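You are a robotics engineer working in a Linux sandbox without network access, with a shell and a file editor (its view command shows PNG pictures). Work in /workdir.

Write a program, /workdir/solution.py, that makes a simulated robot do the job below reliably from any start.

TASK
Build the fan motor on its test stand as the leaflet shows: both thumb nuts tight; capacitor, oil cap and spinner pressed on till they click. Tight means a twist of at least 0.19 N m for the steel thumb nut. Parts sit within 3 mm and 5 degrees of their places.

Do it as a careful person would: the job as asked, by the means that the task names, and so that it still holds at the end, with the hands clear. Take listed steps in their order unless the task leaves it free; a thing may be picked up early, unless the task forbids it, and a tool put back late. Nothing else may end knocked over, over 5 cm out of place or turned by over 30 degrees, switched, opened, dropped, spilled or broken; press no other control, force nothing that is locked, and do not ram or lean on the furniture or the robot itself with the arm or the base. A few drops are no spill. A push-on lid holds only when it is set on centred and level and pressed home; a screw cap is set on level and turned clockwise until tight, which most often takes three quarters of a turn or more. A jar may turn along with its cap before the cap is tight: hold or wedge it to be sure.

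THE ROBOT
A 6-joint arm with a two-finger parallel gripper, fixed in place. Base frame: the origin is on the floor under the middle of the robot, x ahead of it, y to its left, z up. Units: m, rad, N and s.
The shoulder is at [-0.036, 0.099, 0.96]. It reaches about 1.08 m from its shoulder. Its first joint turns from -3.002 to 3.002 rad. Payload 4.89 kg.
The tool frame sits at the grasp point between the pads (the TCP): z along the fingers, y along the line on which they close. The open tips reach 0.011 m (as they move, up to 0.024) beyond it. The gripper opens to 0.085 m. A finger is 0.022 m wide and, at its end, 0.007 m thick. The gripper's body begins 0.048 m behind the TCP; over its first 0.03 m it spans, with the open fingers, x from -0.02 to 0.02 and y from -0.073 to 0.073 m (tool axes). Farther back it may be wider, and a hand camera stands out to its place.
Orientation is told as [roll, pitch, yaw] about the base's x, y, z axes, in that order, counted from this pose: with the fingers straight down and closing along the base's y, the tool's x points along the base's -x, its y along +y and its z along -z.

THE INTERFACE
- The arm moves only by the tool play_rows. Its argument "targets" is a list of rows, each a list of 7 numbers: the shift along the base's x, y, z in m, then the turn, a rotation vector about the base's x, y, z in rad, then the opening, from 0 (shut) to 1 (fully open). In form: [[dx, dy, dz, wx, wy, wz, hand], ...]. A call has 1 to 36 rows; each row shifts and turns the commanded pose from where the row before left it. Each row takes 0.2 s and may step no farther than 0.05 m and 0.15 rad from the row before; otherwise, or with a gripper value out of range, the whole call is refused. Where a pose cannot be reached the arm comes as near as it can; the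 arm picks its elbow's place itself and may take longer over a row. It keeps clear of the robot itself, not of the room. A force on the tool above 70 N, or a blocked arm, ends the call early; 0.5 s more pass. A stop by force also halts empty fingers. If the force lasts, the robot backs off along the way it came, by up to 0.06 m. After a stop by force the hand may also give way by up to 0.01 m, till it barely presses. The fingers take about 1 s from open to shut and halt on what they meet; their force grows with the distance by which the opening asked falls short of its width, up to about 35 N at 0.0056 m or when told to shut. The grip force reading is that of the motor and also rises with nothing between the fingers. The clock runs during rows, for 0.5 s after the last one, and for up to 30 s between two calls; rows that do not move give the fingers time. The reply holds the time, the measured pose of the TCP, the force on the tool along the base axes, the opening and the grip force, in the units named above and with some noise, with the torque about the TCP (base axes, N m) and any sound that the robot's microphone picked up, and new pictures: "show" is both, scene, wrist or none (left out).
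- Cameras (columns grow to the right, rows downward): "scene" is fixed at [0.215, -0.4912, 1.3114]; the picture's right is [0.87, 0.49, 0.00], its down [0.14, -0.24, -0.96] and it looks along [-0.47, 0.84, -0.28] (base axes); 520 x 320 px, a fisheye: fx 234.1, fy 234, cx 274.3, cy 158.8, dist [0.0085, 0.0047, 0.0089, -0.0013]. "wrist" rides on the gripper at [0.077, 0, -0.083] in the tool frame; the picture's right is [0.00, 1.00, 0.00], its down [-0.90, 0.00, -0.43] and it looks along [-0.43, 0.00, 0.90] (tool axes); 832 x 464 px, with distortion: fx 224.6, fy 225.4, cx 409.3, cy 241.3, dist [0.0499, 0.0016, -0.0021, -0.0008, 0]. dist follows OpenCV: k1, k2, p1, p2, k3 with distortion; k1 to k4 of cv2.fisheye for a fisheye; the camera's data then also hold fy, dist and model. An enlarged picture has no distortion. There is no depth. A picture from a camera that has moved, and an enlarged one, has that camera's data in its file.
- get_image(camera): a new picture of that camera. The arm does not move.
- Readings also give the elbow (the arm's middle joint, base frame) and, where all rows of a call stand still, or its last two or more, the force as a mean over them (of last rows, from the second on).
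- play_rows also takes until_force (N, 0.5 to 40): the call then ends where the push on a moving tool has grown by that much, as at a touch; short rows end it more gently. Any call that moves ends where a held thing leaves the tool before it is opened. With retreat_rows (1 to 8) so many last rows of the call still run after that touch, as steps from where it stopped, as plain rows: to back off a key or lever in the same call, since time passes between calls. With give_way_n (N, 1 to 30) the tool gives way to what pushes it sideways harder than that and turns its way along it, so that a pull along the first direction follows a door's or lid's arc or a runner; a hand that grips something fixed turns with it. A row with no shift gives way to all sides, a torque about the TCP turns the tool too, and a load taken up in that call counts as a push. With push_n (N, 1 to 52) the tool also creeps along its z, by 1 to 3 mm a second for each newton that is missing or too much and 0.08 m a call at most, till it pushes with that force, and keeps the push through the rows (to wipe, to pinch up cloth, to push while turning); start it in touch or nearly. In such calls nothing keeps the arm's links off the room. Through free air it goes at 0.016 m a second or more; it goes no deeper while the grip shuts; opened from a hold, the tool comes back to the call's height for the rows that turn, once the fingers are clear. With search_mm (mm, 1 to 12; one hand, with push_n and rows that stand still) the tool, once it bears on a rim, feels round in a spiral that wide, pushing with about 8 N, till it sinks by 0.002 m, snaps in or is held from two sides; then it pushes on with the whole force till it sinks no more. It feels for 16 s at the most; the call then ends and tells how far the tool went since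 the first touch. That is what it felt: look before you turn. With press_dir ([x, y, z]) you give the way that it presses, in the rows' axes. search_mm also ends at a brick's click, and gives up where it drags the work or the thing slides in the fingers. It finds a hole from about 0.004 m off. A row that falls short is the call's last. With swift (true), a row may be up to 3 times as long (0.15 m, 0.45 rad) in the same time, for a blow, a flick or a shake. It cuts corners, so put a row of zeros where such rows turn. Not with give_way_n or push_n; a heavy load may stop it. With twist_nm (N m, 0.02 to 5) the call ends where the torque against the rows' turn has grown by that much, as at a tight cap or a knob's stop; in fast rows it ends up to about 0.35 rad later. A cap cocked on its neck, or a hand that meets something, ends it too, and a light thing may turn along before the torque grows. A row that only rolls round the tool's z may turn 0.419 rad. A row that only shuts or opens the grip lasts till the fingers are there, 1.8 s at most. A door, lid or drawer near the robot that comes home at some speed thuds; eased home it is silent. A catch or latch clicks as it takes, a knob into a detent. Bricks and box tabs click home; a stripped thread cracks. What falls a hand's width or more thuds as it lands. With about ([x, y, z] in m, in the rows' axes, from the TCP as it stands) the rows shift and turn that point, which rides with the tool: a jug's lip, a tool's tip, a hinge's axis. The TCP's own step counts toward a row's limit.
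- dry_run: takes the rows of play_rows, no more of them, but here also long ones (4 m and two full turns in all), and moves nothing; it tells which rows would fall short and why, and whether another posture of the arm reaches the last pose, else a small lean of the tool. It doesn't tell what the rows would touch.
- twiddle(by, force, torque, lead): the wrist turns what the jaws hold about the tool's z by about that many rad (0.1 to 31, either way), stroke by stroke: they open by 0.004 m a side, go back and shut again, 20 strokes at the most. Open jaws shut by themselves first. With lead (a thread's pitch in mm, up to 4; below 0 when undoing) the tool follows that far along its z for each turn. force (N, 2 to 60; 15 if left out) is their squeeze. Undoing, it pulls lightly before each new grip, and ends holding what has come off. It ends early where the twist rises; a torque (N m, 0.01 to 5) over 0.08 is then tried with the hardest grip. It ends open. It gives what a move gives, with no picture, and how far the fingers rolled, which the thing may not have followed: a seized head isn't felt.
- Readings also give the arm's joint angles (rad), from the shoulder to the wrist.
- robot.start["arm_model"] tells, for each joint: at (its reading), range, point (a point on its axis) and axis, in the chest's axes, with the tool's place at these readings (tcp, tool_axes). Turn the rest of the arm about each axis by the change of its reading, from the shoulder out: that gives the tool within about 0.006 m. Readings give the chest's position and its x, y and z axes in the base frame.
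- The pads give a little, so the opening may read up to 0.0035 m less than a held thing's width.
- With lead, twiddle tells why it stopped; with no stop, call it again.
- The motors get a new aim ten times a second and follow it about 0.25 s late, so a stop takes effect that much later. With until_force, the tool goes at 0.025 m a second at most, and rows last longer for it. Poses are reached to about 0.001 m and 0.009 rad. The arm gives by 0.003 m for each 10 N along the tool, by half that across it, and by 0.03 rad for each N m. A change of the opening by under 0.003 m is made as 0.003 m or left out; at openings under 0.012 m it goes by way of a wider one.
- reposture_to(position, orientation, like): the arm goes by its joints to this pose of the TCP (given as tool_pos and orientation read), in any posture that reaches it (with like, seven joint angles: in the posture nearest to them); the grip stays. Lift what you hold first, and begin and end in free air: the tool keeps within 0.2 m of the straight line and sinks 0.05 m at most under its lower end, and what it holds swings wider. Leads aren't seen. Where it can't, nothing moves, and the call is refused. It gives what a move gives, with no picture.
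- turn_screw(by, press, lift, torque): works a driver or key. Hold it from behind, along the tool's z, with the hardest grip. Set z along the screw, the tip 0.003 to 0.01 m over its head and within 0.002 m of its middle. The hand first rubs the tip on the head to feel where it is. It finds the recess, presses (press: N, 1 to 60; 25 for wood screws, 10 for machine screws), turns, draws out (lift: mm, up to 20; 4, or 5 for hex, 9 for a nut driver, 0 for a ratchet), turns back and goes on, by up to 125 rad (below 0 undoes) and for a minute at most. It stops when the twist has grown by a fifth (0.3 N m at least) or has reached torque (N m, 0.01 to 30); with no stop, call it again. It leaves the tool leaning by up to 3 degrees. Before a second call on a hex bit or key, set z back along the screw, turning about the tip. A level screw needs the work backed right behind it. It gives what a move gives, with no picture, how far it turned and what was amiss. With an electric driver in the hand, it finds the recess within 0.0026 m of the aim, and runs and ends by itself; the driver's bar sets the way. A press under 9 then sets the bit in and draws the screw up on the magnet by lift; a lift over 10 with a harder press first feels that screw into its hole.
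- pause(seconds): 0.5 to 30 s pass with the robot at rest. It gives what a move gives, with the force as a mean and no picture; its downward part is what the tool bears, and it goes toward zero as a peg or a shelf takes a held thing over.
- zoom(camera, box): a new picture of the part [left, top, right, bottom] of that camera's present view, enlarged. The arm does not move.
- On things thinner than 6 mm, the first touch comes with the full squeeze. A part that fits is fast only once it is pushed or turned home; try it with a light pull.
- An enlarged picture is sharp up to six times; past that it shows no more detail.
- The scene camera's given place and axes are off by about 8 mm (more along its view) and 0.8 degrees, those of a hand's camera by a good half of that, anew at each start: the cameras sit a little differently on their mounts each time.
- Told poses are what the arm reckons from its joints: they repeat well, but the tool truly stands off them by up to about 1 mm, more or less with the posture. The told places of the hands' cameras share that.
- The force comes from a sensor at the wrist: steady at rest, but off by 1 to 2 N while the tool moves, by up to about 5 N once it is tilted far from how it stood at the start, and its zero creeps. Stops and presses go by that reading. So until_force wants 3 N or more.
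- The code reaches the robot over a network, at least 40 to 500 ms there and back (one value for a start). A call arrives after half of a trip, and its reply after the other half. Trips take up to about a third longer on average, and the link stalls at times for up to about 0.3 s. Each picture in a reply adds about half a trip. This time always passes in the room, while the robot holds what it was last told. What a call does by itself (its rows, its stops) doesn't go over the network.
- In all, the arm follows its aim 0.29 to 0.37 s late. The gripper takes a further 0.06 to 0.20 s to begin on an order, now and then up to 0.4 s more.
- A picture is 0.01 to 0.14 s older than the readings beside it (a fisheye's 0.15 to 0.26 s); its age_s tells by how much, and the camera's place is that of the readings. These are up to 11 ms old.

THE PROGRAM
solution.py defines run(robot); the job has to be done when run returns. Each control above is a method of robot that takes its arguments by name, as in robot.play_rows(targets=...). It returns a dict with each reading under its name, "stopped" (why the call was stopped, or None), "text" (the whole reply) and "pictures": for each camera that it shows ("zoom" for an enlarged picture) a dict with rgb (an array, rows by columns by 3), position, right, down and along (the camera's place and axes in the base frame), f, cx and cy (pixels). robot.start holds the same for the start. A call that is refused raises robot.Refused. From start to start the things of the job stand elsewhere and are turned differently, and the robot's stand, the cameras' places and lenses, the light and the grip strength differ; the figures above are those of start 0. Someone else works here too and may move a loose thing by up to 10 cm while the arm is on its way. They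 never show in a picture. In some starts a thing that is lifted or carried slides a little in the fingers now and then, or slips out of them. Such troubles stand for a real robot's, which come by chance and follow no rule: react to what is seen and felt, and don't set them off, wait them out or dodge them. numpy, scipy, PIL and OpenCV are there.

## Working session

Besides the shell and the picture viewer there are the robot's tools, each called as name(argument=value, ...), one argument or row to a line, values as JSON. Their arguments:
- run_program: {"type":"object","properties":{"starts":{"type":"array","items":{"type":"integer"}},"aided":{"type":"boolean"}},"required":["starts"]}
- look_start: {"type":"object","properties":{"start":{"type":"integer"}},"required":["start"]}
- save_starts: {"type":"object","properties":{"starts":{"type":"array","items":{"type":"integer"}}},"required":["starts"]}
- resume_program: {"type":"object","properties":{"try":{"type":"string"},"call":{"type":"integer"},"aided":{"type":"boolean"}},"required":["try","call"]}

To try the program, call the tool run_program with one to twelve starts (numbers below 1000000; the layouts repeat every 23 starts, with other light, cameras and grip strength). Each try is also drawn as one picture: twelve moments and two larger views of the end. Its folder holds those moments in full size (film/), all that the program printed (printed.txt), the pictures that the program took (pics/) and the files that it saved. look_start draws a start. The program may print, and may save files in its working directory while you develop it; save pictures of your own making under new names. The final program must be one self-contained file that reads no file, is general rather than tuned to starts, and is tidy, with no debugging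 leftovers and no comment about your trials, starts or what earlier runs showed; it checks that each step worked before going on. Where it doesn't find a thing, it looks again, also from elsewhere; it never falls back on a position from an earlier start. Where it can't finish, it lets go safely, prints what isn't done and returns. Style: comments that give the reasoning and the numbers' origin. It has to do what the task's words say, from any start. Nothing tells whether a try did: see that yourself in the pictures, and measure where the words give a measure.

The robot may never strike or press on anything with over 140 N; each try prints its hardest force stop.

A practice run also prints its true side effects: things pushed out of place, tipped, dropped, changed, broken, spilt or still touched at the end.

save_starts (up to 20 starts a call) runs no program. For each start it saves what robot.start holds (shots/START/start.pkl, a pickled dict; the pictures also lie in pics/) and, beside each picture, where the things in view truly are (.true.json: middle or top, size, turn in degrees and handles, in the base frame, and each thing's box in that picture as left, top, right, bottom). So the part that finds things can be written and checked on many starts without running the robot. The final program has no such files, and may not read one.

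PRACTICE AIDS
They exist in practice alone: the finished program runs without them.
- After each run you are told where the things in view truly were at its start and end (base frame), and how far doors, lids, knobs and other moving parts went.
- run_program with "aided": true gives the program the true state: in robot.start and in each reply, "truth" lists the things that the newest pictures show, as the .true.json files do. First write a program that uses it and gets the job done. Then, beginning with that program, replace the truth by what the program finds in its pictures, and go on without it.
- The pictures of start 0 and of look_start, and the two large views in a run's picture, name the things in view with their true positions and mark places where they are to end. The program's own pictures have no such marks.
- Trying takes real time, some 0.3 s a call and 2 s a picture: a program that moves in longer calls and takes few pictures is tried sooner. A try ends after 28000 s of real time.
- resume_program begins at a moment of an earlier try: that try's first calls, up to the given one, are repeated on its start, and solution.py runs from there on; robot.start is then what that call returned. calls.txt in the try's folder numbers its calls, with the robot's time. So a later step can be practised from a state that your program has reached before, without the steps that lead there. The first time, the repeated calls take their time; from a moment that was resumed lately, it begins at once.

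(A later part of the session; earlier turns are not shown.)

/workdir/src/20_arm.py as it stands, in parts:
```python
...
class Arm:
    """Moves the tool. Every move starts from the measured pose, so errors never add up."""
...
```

run_program(
  starts=[0,1,2,3,4,5,6,7,8,9,10,11],
  aided=true,
)

```text
start 0: the program ran to its end; ended at 139 s after 96 calls; force stops 0; side effects: none; picture: runs/010_start0/film.png
truly, at the start (base frame, m): motor test stand middle [0.527, 0.601, 0.812], turned -145.0 degrees; rubber mount middle [0.34, 0.737, 0.776], turned 136.0 degrees; rubber mount middle [0.421, 0.739, 0.776], turned -68.0 degrees; red rear bracket middle [0.449, 0.682, 0.777], turned 49.0 degrees; sleeve bearing middle [0.375, 0.724, 0.776], turned 66.0 degrees; felt ring middle [0.272, 0.819, 0.778], turned -40.0 degrees; sleeve bearing middle [0.395, 0.766, 0.776], turned 77.0 degrees; felt ring middle [0.318, 0.78, 0.778], turned -40.0 degrees; wound stator middle [0.451, 0.798, 0.785], turned -40.0 degrees; cage rotor middle [0.689, 0.514, 0.833], turned 150.0 degrees; yellow spacer middle [0.666, 0.636, 0.765], turned -127.0 degrees; silver front bracket middle [0.343, 0.863, 0.782], turned -40.0 degrees; teal fan blade middle [0.818, 0.371, 0.783], turned 90.0 degrees; steel thumb nut middle [0.582, 0.378, 0.778], turned -174.0 degrees; steel thumb nut middle [0.649, 0.478, 0.778], turned -42.0 degrees; black oil cap middle [0.665, 0.294, 0.777], turned 104.0 degrees
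truly, at the end (base frame, m): motor test stand middle [0.527, 0.601, 0.812], turned -145.0 degrees; rubber mount middle [0.421, 0.739, 0.776], turned -68.0 degrees; red rear bracket middle [0.449, 0.682, 0.777], turned 49.0 degrees; wound stator middle [0.451, 0.798, 0.785], turned -40.0 degrees; cage rotor middle [0.689, 0.514, 0.833], turned 150.0 degrees; yellow spacer middle [0.666, 0.636, 0.765], turned -127.0 degrees; silver front bracket middle [0.343, 0.863, 0.782], turned -40.0 degrees; teal fan blade middle [0.818, 0.371, 0.783], turned 90.0 degrees; steel thumb nut middle [0.582, 0.378, 0.778], turned -174.0 degrees; steel thumb nut middle [0.649, 0.478, 0.778], turned -42.0 degrees; black oil cap middle [0.665, 0.294, 0.777], turned 104.0 degrees; cream spinner middle [0.701, 0.259, 0.779], turned -155.0 degrees; blue run capacitor middle [0.492, 0.929, 0.773], turned -131.0 degrees; rotor board middle [0.742, 0.397, 0.775], turned -45.0 degrees
15

start 1: the program ran to its end; ended at 125 s after 96 calls; force stops 0; side effects: none; picture: runs/010_start1/film.png
truly, at the start (base frame, m): motor test stand middle [0.58, 0.591, 0.812], turned -48.0 degrees; rubber mount middle [0.391, 0.839, 0.776], turned 106.0 degrees; rubber mount middle [0.233, 0.719, 0.776], turned -141.0 degrees; red rear bracket middle [0.421, 0.647, 0.786], turned 115.0 degrees; sleeve bearing middle [0.31, 0.606, 0.776], turned -36.0 degrees; felt ring middle [0.272, 0.753, 0.778], turned -45.0 degrees; sleeve bearing middle [0.354, 0.58, 0.776], turned -45.0 degrees; felt ring middle [0.315, 0.711, 0.778], turned -45.0 degrees; wound stator middle [0.449, 0.718, 0.785], turned -45.0 degrees; cage rotor middle [0.708, 0.605, 0.777], turned 151.0 degrees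; yellow spacer middle [0.651, 0.501, 0.765], turned 58.0 degrees; silver front bracket middle [0.346, 0.792, 0.782], turned -45.0 degrees; teal fan blade middle [0.842, 0.289, 0.782], turned 115.0 degrees; steel thumb nut middle [0.586, 0.396, 0.778], turned -90.0 degrees; steel thumb nut middle [0.762, 0.405, 0.778], turned -114.0 degrees; black oil cap middle [0.62, 0.301, 0.777], turned -23.0 degrees
truly, at the end (base frame, m): motor test stand middle [0.58, 0.591, 0.812], turned -48.0 degrees; rubber mount middle [0.391, 0.839, 0.776], turned 106.0 degrees; rubber mount middle [0.233, 0.719, 0.776], turned -141.0 degrees; red rear bracket middle [0.421, 0.647, 0.786], turned 115.0 degrees; felt ring middle [0.272, 0.753, 0.778], turned -45.0 degrees; felt ring middle [0.315, 0.711, 0.778], turned -45.0 degrees; wound stator middle [0.449, 0.718, 0.785], turned -45.0 degrees; cage rotor middle [0.708, 0.605, 0.777], turned 151.0 degrees; yellow spacer middle [0.651, 0.501, 0.765], turned 58.0 degrees; silver front bracket middle [0.346, 0.792, 0.782], turned -45.0 degrees; teal fan blade middle [0.842, 0.289, 0.782], turned 115.0 degrees; steel thumb nut middle [0.586, 0.396, 0.778], turned -90.0 degrees; steel thumb nut middle [0.762, 0.405, 0.778], turned -114.0 degrees; black oil cap middle [0.62, 0.301, 0.777], turned -23.0 degrees; cream spinner middle [0.69, 0.328, 0.779], turned 41.0 degrees; blue run capacitor middle [0.524, 0.756, 0.777], turned -6.0 degrees
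15

start 2: the program ran to its end; ended at 146 s after 104 calls; force stops 0; side effects: none; picture: runs/010_start2/film.png
truly, at the start (base frame, m): motor test stand middle [0.615, 0.516, 0.812], turned -138.0 degrees; rubber mount middle [0.412, 0.751, 0.776], turned -71.0 degrees; rubber mount middle [0.361, 0.675, 0.776], turned -135.0 degrees; red rear bracket middle [0.457, 0.537, 0.772], turned 41.0 degrees; sleeve bearing middle [0.363, 0.612, 0.776], turned 165.0 degrees; felt ring middle [0.343, 0.753, 0.778], turned -45.0 degrees; sleeve bearing middle [0.537, 0.626, 0.767], turned -65.0 degrees; felt ring middle [0.385, 0.711, 0.778], turned -45.0 degrees; wound stator middle [0.497, 0.689, 0.785], turned -147.0 degrees; cage rotor middle [0.853, 0.415, 0.788], turned 48.0 degrees; yellow spacer middle [0.747, 0.616, 0.765], turned 123.0 degrees; silver front bracket middle [0.473, 0.828, 0.782], turned -40.0 degrees; teal fan blade middle [0.885, 0.361, 0.784], turned -42.0 degrees; steel thumb nut middle [0.681, 0.404, 0.778], turned 37.0 degrees; steel thumb nut middle [0.7, 0.303, 0.778], turned -41.0 degrees; black oil cap middle [0.815, 0.261, 0.777], turned 20.0 degrees
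truly, at the end (base frame, m): motor test stand middle [0.615, 0.516, 0.812], turned -138.0 degrees; red rear bracket middle [0.457, 0.537, 0.772], turned 41.0 degrees; wound stator middle [0.497, 0.689, 0.785], turned -147.0 degrees; cage rotor middle [0.853, 0.415, 0.788], turned 48.0 degrees; yellow spacer middle [0.747, 0.616, 0.765], turned 123.0 degrees; silver front bracket middle [0.473, 0.828, 0.782], turned -40.0 degrees; teal fan blade middle [0.885, 0.361, 0.784], turned -42.0 degrees; steel thumb nut middle [0.681, 0.404, 0.778], turned 37.0 degrees; steel thumb nut middle [0.7, 0.303, 0.778], turned -41.0 degrees; black oil cap middle [0.815, 0.261, 0.777], turned 20.0 degrees; cream spinner middle [0.777, 0.215, 0.779], turned -137.0 degrees; rotor board middle [0.792, 0.362, 0.775], turned -41.0 degrees; red motor lead middle [1.026, 0.607, 0.832]
17

start 3: the program ran to its end; ended at 133 s after 96 calls; force stops 0; side effects: none; picture: runs/010_start3/film.png
truly, at the start (base frame, m): motor test stand middle [0.48, 0.621, 0.812], turned -53.0 degrees; rubber mount middle [0.172, 0.712, 0.768], turned 135.0 degrees; rubber mount middle [0.411, 0.722, 0.767], turned 177.0 degrees; red rear bracket middle [0.267, 0.736, 0.785], turned 39.0 degrees; sleeve bearing middle [0.345, 0.74, 0.776], turned -112.0 degrees; felt ring middle [0.201, 0.824, 0.778], turned -45.0 degrees; sleeve bearing middle [0.466, 0.779, 0.767], turned 61.0 degrees; felt ring middle [0.244, 0.781, 0.778], turned -45.0 degrees; wound stator middle [0.396, 0.822, 0.785], turned 70.0 degrees; cage rotor middle [0.531, 0.736, 0.82], turned -132.0 degrees; yellow spacer middle [0.626, 0.52, 0.774], turned 18.0 degrees; silver front bracket middle [0.248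, 0.872, 0.782], turned -35.0 degrees; teal fan blade middle [0.773, 0.381, 0.783], turned 39.0 degrees; steel thumb nut middle [0.555, 0.496, 0.778], turned 104.0 degrees; steel thumb nut middle [0.634, 0.348, 0.778], turned 159.0 degrees; black oil cap middle [0.587, 0.319, 0.777], turned -8.0 degrees
truly, at the end (base frame, m): motor test stand middle [0.48, 0.621, 0.812], turned -53.0 degrees; sleeve bearing middle [0.466, 0.779, 0.767], turned 61.0 degrees; wound stator middle [0.396, 0.822, 0.785], turned 70.0 degrees; cage rotor middle [0.531, 0.736, 0.82], turned -132.0 degrees; yellow spacer middle [0.626, 0.52, 0.774], turned 18.0 degrees; teal fan blade middle [0.773, 0.381, 0.783], turned 39.0 degrees; steel thumb nut middle [0.555, 0.496, 0.778], turned 104.0 degrees; steel thumb nut middle [0.634, 0.348, 0.778], turned 159.0 degrees; black oil cap middle [0.587, 0.319, 0.777], turned -8.0 degrees; cream spinner middle [0.628, 0.404, 0.779], turned -111.0 degrees; blue run capacitor middle [0.353, 0.693, 0.782], turned 27.0 degrees; rotor board middle [0.657, 0.434, 0.775], turned -50.0 degrees; taped splice middle [0.934, 0.571, 0.765], turned -45.0 degrees; red motor lead middle [0.884, 0.678, 0.832]; fan head middle [0.936, 0.718, 0.861], turned to 0.1 degrees (shut 0.0, open 35.0); yellow swing lead middle [1.006, 0.616, 0.773]
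truly, parts that move: fan head turns from 0 (shut) to 35 (open) degrees: 0.1 at the start, 0.1 to 0.1 on the way, 0.1 at the end
15

start 4: the program ran to its end; ended at 121 s after 96 calls; force stops 0; side effects: none; picture: runs/010_start4/film.png
truly, at the start (base frame, m): motor test stand middle [0.565, 0.63, 0.812], turned 156.0 degrees; rubber mount middle [0.349, 0.677, 0.776], turned -7.0 degrees; rubber mount middle [0.402, 0.788, 0.776], turned -89.0 degrees; red rear bracket middle [0.378, 0.718, 0.788], turned -45.0 degrees; sleeve bearing middle [0.293, 0.684, 0.776], turned -111.0 degrees; felt ring middle [0.272, 0.824, 0.778], turned -45.0 degrees; sleeve bearing middle [0.373, 0.608, 0.767], turned 143.0 degrees; felt ring middle [0.315, 0.781, 0.778], turned -45.0 degrees; wound stator middle [0.475, 0.774, 0.785], turned -123.0 degrees; cage rotor middle [0.707, 0.539, 0.832], turned -43.0 degrees; yellow spacer middle [0.696, 0.486, 0.774], turned 120.0 degrees; silver front bracket middle [0.346, 0.863, 0.782], turned -45.0 degrees; teal fan blade middle [0.867, 0.431, 0.783], turned -112.0 degrees; steel thumb nut middle [0.591, 0.46, 0.778], turned -132.0 degrees; steel thumb nut middle [0.728, 0.343, 0.778], turned 137.0 degrees; black oil cap middle [0.682, 0.298, 0.777], turned 178.0 degrees
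truly, at the end (base frame, m): motor test stand middle [0.565, 0.63, 0.812], turned 156.0 degrees; rubber mount middle [0.349, 0.677, 0.776], turned -7.0 degrees; rubber mount middle [0.402, 0.788, 0.776], turned -89.0 degrees; red rear bracket middle [0.378, 0.718, 0.788], turned -45.0 degrees; sleeve bearing middle [0.293, 0.684, 0.776], turned -111.0 degrees; felt ring middle [0.272, 0.824, 0.778], turned -45.0 degrees; sleeve bearing middle [0.373, 0.608, 0.767], turned 143.0 degrees; felt ring middle [0.315, 0.781, 0.778], turned -45.0 degrees; wound stator middle [0.475, 0.774, 0.785], turned -123.0 degrees; cage rotor middle [0.707, 0.539, 0.832], turned -43.0 degrees; yellow spacer middle [0.696, 0.486, 0.774], turned 120.0 degrees; silver front bracket middle [0.346, 0.863, 0.782], turned -45.0 degrees; teal fan blade middle [0.867, 0.431, 0.783], turned -112.0 degrees; steel thumb nut middle [0.591, 0.46, 0.778], turned -132.0 degrees; steel thumb nut middle [0.728, 0.343, 0.778], turned 137.0 degrees; black oil cap middle [0.682, 0.298, 0.777], turned 178.0 degrees
15

start 5: the program ran to its end; ended at 152 s after 96 calls; force stops 0; side effects: none; picture: runs/010_start5/film.png
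truly, at the start (base frame, m): motor test stand middle [0.486, 0.491, 0.812], turned -38.0 degrees; rubber mount middle [0.227, 0.62, 0.776], turned -136.0 degrees; rubber mount middle [0.51, 0.672, 0.768], turned 60.0 degrees; red rear bracket middle [0.377, 0.623, 0.786], turned 137.0 degrees; sleeve bearing middle [0.259, 0.577, 0.776], turned -114.0 degrees; felt ring middle [0.237, 0.718, 0.778], turned -45.0 degrees; sleeve bearing middle [0.303, 0.797, 0.776], turned -163.0 degrees; felt ring middle [0.279, 0.675, 0.778], turned -45.0 degrees; wound stator middle [0.431, 0.664, 0.785], turned -47.0 degrees; cage rotor middle [0.581, 0.602, 0.82], turned -103.0 degrees; yellow spacer middle [0.635, 0.492, 0.765], turned -158.0 degrees; silver front bracket middle [0.45, 0.755, 0.774], turned 131.0 degrees; teal fan blade middle [0.833, 0.28, 0.781], turned 45.0 degrees; steel thumb nut middle [0.627, 0.343, 0.778], turned -96.0 degrees; steel thumb nut middle [0.72, 0.223, 0.778], turned -45.0 degrees; black oil cap middle [0.721, 0.363, 0.777], turned 13.0 degrees
truly, at the end (base frame, m): motor test stand middle [0.486, 0.491, 0.812], turned -38.0 degrees; rubber mount middle [0.227, 0.62, 0.776], turned -136.0 degrees; rubber mount middle [0.51, 0.672, 0.768], turned 60.0 degrees; red rear bracket middle [0.377, 0.623, 0.786], turned 137.0 degrees; sleeve bearing middle [0.259, 0.577, 0.776], turned -114.0 degrees; felt ring middle [0.237, 0.718, 0.778], turned -45.0 degrees; felt ring middle [0.279, 0.675, 0.778], turned -45.0 degrees; wound stator middle [0.431, 0.664, 0.785], turned -47.0 degrees; cage rotor middle [0.581, 0.602, 0.82], turned -103.0 degrees; yellow spacer middle [0.635, 0.492, 0.765], turned -158.0 degrees; silver front bracket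 middle [0.45, 0.755, 0.774], turned 131.0 degrees; teal fan blade middle [0.833, 0.28, 0.781], turned 45.0 degrees; steel thumb nut middle [0.627, 0.343, 0.778], turned -96.0 degrees; steel thumb nut middle [0.72, 0.223, 0.778], turned -45.0 degrees; black oil cap middle [0.721, 0.363, 0.777], turned 13.0 degrees; cream spinner middle [0.655, 0.24, 0.779], turned -136.0 degrees
15

start 6: the program ran to its end; ended at 130 s after 96 calls; force stops 0; side effects: none; picture: runs/010_start6/film.png
truly, at the start (base frame, m): motor test stand middle [0.524, 0.575, 0.812], turned -137.0 degrees; rubber mount middle [0.259, 0.616, 0.776], turned 125.0 degrees; rubber mount middle [0.198, 0.665, 0.776], turned -45.0 degrees; red rear bracket middle [0.355, 0.635, 0.785], turned 84.0 degrees; sleeve bearing middle [0.314, 0.687, 0.776], turned 57.0 degrees; felt ring middle [0.201, 0.753, 0.778], turned -45.0 degrees; sleeve bearing middle [0.305, 0.54, 0.767], turned 100.0 degrees; felt ring middle [0.244, 0.711, 0.778], turned -45.0 degrees; wound stator middle [0.426, 0.728, 0.785], turned 153.0 degrees; cage rotor middle [0.561, 0.548, 0.778], turned -146.0 degrees; yellow spacer middle [0.546, 0.456, 0.766], turned 46.0 degrees; silver front bracket middle [0.275, 0.792, 0.782], turned -45.0 degrees; teal fan blade middle [0.764, 0.416, 0.783], turned -156.0 degrees; steel thumb nut middle [0.487, 0.388, 0.77], turned 79.0 degrees; steel thumb nut middle [0.574, 0.28, 0.778], turned 144.0 degrees; black oil cap middle [0.601, 0.208, 0.775], turned 79.0 degrees
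truly, at the end (base frame, m): motor test stand middle [0.524, 0.575, 0.812], turned -137.0 degrees; rubber mount middle [0.259, 0.616, 0.776], turned 125.0 degrees; rubber mount middle [0.198, 0.665, 0.776], turned -45.0 degrees; red rear bracket middle [0.355, 0.635, 0.785], turned 84.0 degrees; sleeve bearing middle [0.314, 0.687, 0.776], turned 57.0 degrees; felt ring middle [0.201, 0.753, 0.778], turned -45.0 degrees; sleeve bearing middle [0.305, 0.54, 0.767], turned 100.0 degrees; felt ring middle [0.244, 0.711, 0.778], turned -45.0 degrees; wound stator middle [0.426, 0.728, 0.785], turned 153.0 degrees; cage rotor middle [0.561, 0.548, 0.778], turned -146.0 degrees; yellow spacer middle [0.546, 0.456, 0.766], turned 46.0 degrees; silver front bracket middle [0.275, 0.792, 0.782], turned -45.0 degrees; teal fan blade middle [0.764, 0.416, 0.783], turned -156.0 degrees; steel thumb nut middle [0.487, 0.388, 0.77], turned 79.0 degrees; steel thumb nut middle [0.574, 0.28, 0.778], turned 144.0 degrees; black oil cap middle [0.601, 0.208, 0.775], turned 79.0 degrees
15

start 7: the program ran to its end; ended at 138 s after 104 calls; force stops 0; side effects: none; picture: runs/010_start7/film.png
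truly, at the start (base frame, m): motor test stand middle [0.452, 0.684, 0.812], turned 13.0 degrees; rubber mount middle [0.156, 0.849, 0.776], turned -45.0 degrees; rubber mount middle [0.39, 0.931, 0.776], turned -139.0 degrees; red rear bracket middle [0.308, 0.788, 0.788], turned -45.0 degrees; sleeve bearing middle [0.257, 0.738, 0.776], turned 141.0 degrees; felt ring middle [0.202, 0.894, 0.778], turned -45.0 degrees; sleeve bearing middle [0.283, 0.721, 0.776], turned -45.0 degrees; felt ring middle [0.244, 0.852, 0.778], turned -45.0 degrees; wound stator middle [0.374, 0.838, 0.785], turned 161.0 degrees; cage rotor middle [0.666, 0.673, 0.829], turned -11.0 degrees; yellow spacer middle [0.619, 0.57, 0.774], turned 39.0 degrees; silver front bracket middle [0.28, 0.976, 0.782], turned -88.0 degrees; teal fan blade middle [0.817, 0.475, 0.781], turned -73.0 degrees; steel thumb nut middle [0.522, 0.57, 0.773], turned 45.0 degrees; steel thumb nut middle [0.684, 0.361, 0.778], turned -46.0 degrees; black oil cap middle [0.563, 0.45, 0.777], turned 120.0 degrees
truly, at the end (base frame, m): motor test stand middle [0.452, 0.684, 0.812], turned 13.0 degrees; red rear bracket middle [0.308, 0.788, 0.788], turned -45.0 degrees; wound stator middle [0.374, 0.838, 0.785], turned 161.0 degrees; cage rotor middle [0.666, 0.673, 0.829], turned -11.0 degrees; yellow spacer middle [0.619, 0.57, 0.774], turned 39.0 degrees; teal fan blade middle [0.817, 0.475, 0.781], turned -73.0 degrees; steel thumb nut middle [0.522, 0.57, 0.773], turned 45.0 degrees; steel thumb nut middle [0.684, 0.361, 0.778], turned -46.0 degrees; black oil cap middle [0.563, 0.45, 0.777], turned 120.0 degrees; cream spinner middle [0.617, 0.328, 0.774], turned 140.0 degrees; blue run capacitor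 middle [0.456, 0.904, 0.773], turned 29.0 degrees; rotor board middle [0.651, 0.502, 0.775], turned -45.0 degrees; red motor lead middle [0.885, 0.748, 0.832]
17

start 8: the program ran to its end; ended at 162 s after 96 calls; force stops 0; side effects: none; picture: runs/010_start8/film.png
truly, at the start (base frame, m): motor test stand middle [0.612, 0.554, 0.812], turned -43.0 degrees; rubber mount middle [0.283, 0.708, 0.776], turned 83.0 degrees; rubber mount middle [0.343, 0.678, 0.776], turned -180.0 degrees; red rear bracket middle [0.46, 0.557, 0.78], turned 129.0 degrees; sleeve bearing middle [0.477, 0.786, 0.776], turned 98.0 degrees; felt ring middle [0.343, 0.753, 0.778], turned -45.0 degrees; sleeve bearing middle [0.529, 0.822, 0.768], turned 136.0 degrees; felt ring middle [0.385, 0.711, 0.778], turned -45.0 degrees; wound stator middle [0.515, 0.69, 0.785], turned -43.0 degrees; cage rotor middle [0.73, 0.433, 0.82], turned 43.0 degrees; yellow spacer middle [0.705, 0.626, 0.765], turned 98.0 degrees; silver front bracket middle [0.42, 0.765, 0.782], turned 132.0 degrees; teal fan blade middle [0.87, 0.285, 0.783], turned 48.0 degrees; steel thumb nut middle [0.561, 0.437, 0.769], turned 29.0 degrees; steel thumb nut middle [0.757, 0.329, 0.778], turned 59.0 degrees; black oil cap middle [0.75, 0.224, 0.777], turned -84.0 degrees
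truly, at the end (base frame, m): motor test stand middle [0.612, 0.554, 0.812], turned -43.0 degrees; red rear bracket middle [0.46, 0.557, 0.78], turned 129.0 degrees; wound stator middle [0.515, 0.69, 0.785], turned -43.0 degrees; cage rotor middle [0.73, 0.433, 0.82], turned 43.0 degrees; yellow spacer middle [0.705, 0.626, 0.765], turned 98.0 degrees; silver front bracket middle [0.42, 0.765, 0.782], turned 132.0 degrees; teal fan blade middle [0.87, 0.285, 0.783], turned 48.0 degrees; steel thumb nut middle [0.561, 0.437, 0.769], turned 29.0 degrees; steel thumb nut middle [0.757, 0.329, 0.778], turned 59.0 degrees; black oil cap middle [0.75, 0.224, 0.777], turned -84.0 degrees; cream spinner middle [0.812, 0.543, 0.77], turned -79.0 degrees; rotor board middle [0.807, 0.321, 0.775], turned -40.0 degrees
15

start 9: the program ran to its end; ended at 113 s after 96 calls; force stops 0; side effects: none; picture: runs/010_start9/film.png
truly, at the start (base frame, m): motor test stand middle [0.495, 0.636, 0.812], turned -45.0 degrees; rubber mount middle [0.151, 0.761, 0.776], turned 130.0 degrees; rubber mount middle [0.192, 0.765, 0.776], turned -53.0 degrees; red rear bracket middle [0.339, 0.684, 0.784], turned -80.0 degrees; sleeve bearing middle [0.452, 0.752, 0.767], turned 83.0 degrees; felt ring middle [0.202, 0.824, 0.778], turned -45.0 degrees; sleeve bearing middle [0.266, 0.634, 0.776], turned 21.0 degrees; felt ring middle [0.244, 0.781, 0.778], turned -45.0 degrees; wound stator middle [0.378, 0.788, 0.785], turned -45.0 degrees; cage rotor middle [0.576, 0.607, 0.798], turned 49.0 degrees; yellow spacer middle [0.587, 0.495, 0.774], turned -45.0 degrees; silver front bracket middle [0.276, 0.863, 0.782], turned -45.0 degrees; teal fan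 blade middle [0.736, 0.469, 0.783], turned 127.0 degrees; steel thumb nut middle [0.557, 0.415, 0.778], turned 35.0 degrees; steel thumb nut middle [0.686, 0.61, 0.772], turned -44.0 degrees; black oil cap middle [0.587, 0.328, 0.777], turned 103.0 degrees
truly, at the end (base frame, m): motor test stand middle [0.495, 0.636, 0.812], turned -45.0 degrees; rubber mount middle [0.151, 0.761, 0.776], turned 130.0 degrees; rubber mount middle [0.192, 0.765, 0.776], turned -53.0 degrees; red rear bracket middle [0.339, 0.684, 0.784], turned -80.0 degrees; sleeve bearing middle [0.452, 0.752, 0.767], turned 83.0 degrees; felt ring middle [0.202, 0.824, 0.778], turned -45.0 degrees; sleeve bearing middle [0.266, 0.634, 0.776], turned 21.0 degrees; felt ring middle [0.244, 0.781, 0.778], turned -45.0 degrees; wound stator middle [0.378, 0.788, 0.785], turned -45.0 degrees; cage rotor middle [0.576, 0.607, 0.798], turned 49.0 degrees; yellow spacer middle [0.587, 0.495, 0.774], turned -45.0 degrees; silver front bracket middle [0.276, 0.863, 0.782], turned -45.0 degrees; teal fan blade middle [0.736, 0.469, 0.783], turned 127.0 degrees; steel thumb nut middle [0.557, 0.415, 0.778], turned 35.0 degrees; steel thumb nut middle [0.686, 0.61, 0.772], turned -44.0 degrees; black oil cap middle [0.587, 0.328, 0.777], turned 103.0 degrees
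15

start 10: the program ran to its end; ended at 127 s after 96 calls; force stops 0; side effects: none; picture: runs/010_start10/film.png
truly, at the start (base frame, m): motor test stand middle [0.508, 0.533, 0.812], turned -141.0 degrees; rubber mount middle [0.398, 0.561, 0.767], turned 170.0 degrees; rubber mount middle [0.238, 0.67, 0.776], turned -132.0 degrees; red rear bracket middle [0.378, 0.647, 0.788], turned -45.0 degrees; sleeve bearing middle [0.281, 0.661, 0.776], turned -51.0 degrees; felt ring middle [0.272, 0.753, 0.778], turned -45.0 degrees; sleeve bearing middle [0.31, 0.597, 0.776], turned -114.0 degrees; felt ring middle [0.315, 0.711, 0.778], turned -45.0 degrees; wound stator middle [0.489, 0.711, 0.785], turned 71.0 degrees; cage rotor middle [0.617, 0.479, 0.82], turned -161.0 degrees; silver front bracket middle [0.374, 0.76, 0.782], turned 83.0 degrees; teal fan blade middle [0.842, 0.429, 0.783], turned -131.0 degrees; steel thumb nut middle [0.605, 0.326, 0.778], turned 26.0 degrees; steel thumb nut middle [0.788, 0.311, 0.778], turned -11.0 degrees; black oil cap middle [0.726, 0.342, 0.777], turned -72.0 degrees; cream spinner middle [0.735, 0.24, 0.779], turned 47.0 degrees
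truly, at the end (base frame, m): motor test stand middle [0.508, 0.533, 0.812], turned -141.0 degrees; rubber mount middle [0.238, 0.67, 0.776], turned -132.0 degrees; red rear bracket middle [0.378, 0.647, 0.788], turned -45.0 degrees; felt ring middle [0.272, 0.753, 0.778], turned -45.0 degrees; felt ring middle [0.315, 0.711, 0.778], turned -45.0 degrees; wound stator middle [0.489, 0.711, 0.785], turned 71.0 degrees; cage rotor middle [0.617, 0.479, 0.82], turned -161.0 degrees; yellow spacer middle [0.747, 0.506, 0.774], turned -31.0 degrees; silver front bracket middle [0.374, 0.76, 0.782], turned 83.0 degrees; teal fan blade middle [0.842, 0.429, 0.783], turned -131.0 degrees; steel thumb nut middle [0.605, 0.326, 0.778], turned 26.0 degrees; steel thumb nut middle [0.788, 0.311, 0.778], turned -11.0 degrees; black oil cap middle [0.726, 0.342, 0.777], turned -72.0 degrees; cream spinner middle [0.735, 0.24, 0.779], turned 47.0 degrees; blue run capacitor middle [0.429, 0.845, 0.773], turned 51.0 degrees; rotor board middle [0.721, 0.361, 0.775], turned -45.0 degrees
15

start 11: the program ran to its end; ended at 138 s after 96 calls; force stops 0; side effects: none; picture: runs/010_start11/film.png
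truly, at the start (base frame, m): motor test stand middle [0.684, 0.627, 0.812], turned -145.0 degrees; rubber mount middle [0.314, 0.728, 0.776], turned -156.0 degrees; rubber mount middle [0.367, 0.689, 0.776], turned 20.0 degrees; red rear bracket middle [0.494, 0.578, 0.776], turned -136.0 degrees; sleeve bearing middle [0.425, 0.668, 0.776], turned 7.0 degrees; felt ring middle [0.378, 0.789, 0.778], turned -45.0 degrees; sleeve bearing middle [0.429, 0.616, 0.776], turned -66.0 degrees; felt ring middle [0.42, 0.746, 0.778], turned -45.0 degrees; wound stator middle [0.567, 0.744, 0.785], turned 55.0 degrees; cage rotor middle [0.816, 0.645, 0.777], turned 23.0 degrees; yellow spacer middle [0.8, 0.465, 0.774], turned -160.0 degrees; silver front bracket middle [0.452, 0.827, 0.782], turned -45.0 degrees; teal fan blade middle [0.987, 0.376, 0.783], turned -81.0 degrees; steel thumb nut middle [0.751, 0.413, 0.778], turned -71.0 degrees; steel thumb nut middle [0.796, 0.38, 0.778], turned -8.0 degrees; black oil cap middle [0.72, 0.324, 0.777], turned -23.0 degrees
truly, at the end (base frame, m): motor test stand middle [0.684, 0.627, 0.812], turned -145.0 degrees; rubber mount middle [0.314, 0.728, 0.776], turned -156.0 degrees; rubber mount middle [0.367, 0.689, 0.776], turned 20.0 degrees; red rear bracket middle [0.494, 0.578, 0.776], turned -136.0 degrees; felt ring middle [0.378, 0.789, 0.778], turned -45.0 degrees; felt ring middle [0.42, 0.746, 0.778], turned -45.0 degrees; wound stator middle [0.567, 0.744, 0.785], turned 55.0 degrees; cage rotor middle [0.816, 0.645, 0.777], turned 23.0 degrees; yellow spacer middle [0.8, 0.465, 0.774], turned -160.0 degrees; silver front bracket middle [0.452, 0.827, 0.782], turned -45.0 degrees; teal fan blade middle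 [0.987, 0.376, 0.783], turned -81.0 degrees; steel thumb nut middle [0.751, 0.413, 0.778], turned -71.0 degrees; steel thumb nut middle [0.796, 0.38, 0.778], turned -8.0 degrees; black oil cap middle [0.72, 0.324, 0.777], turned -23.0 degrees; cream spinner middle [0.823, 0.217, 0.779], turned -29.0 degrees; blue run capacitor middle [0.535, 0.82, 0.782], turned 5.0 degrees
15
```

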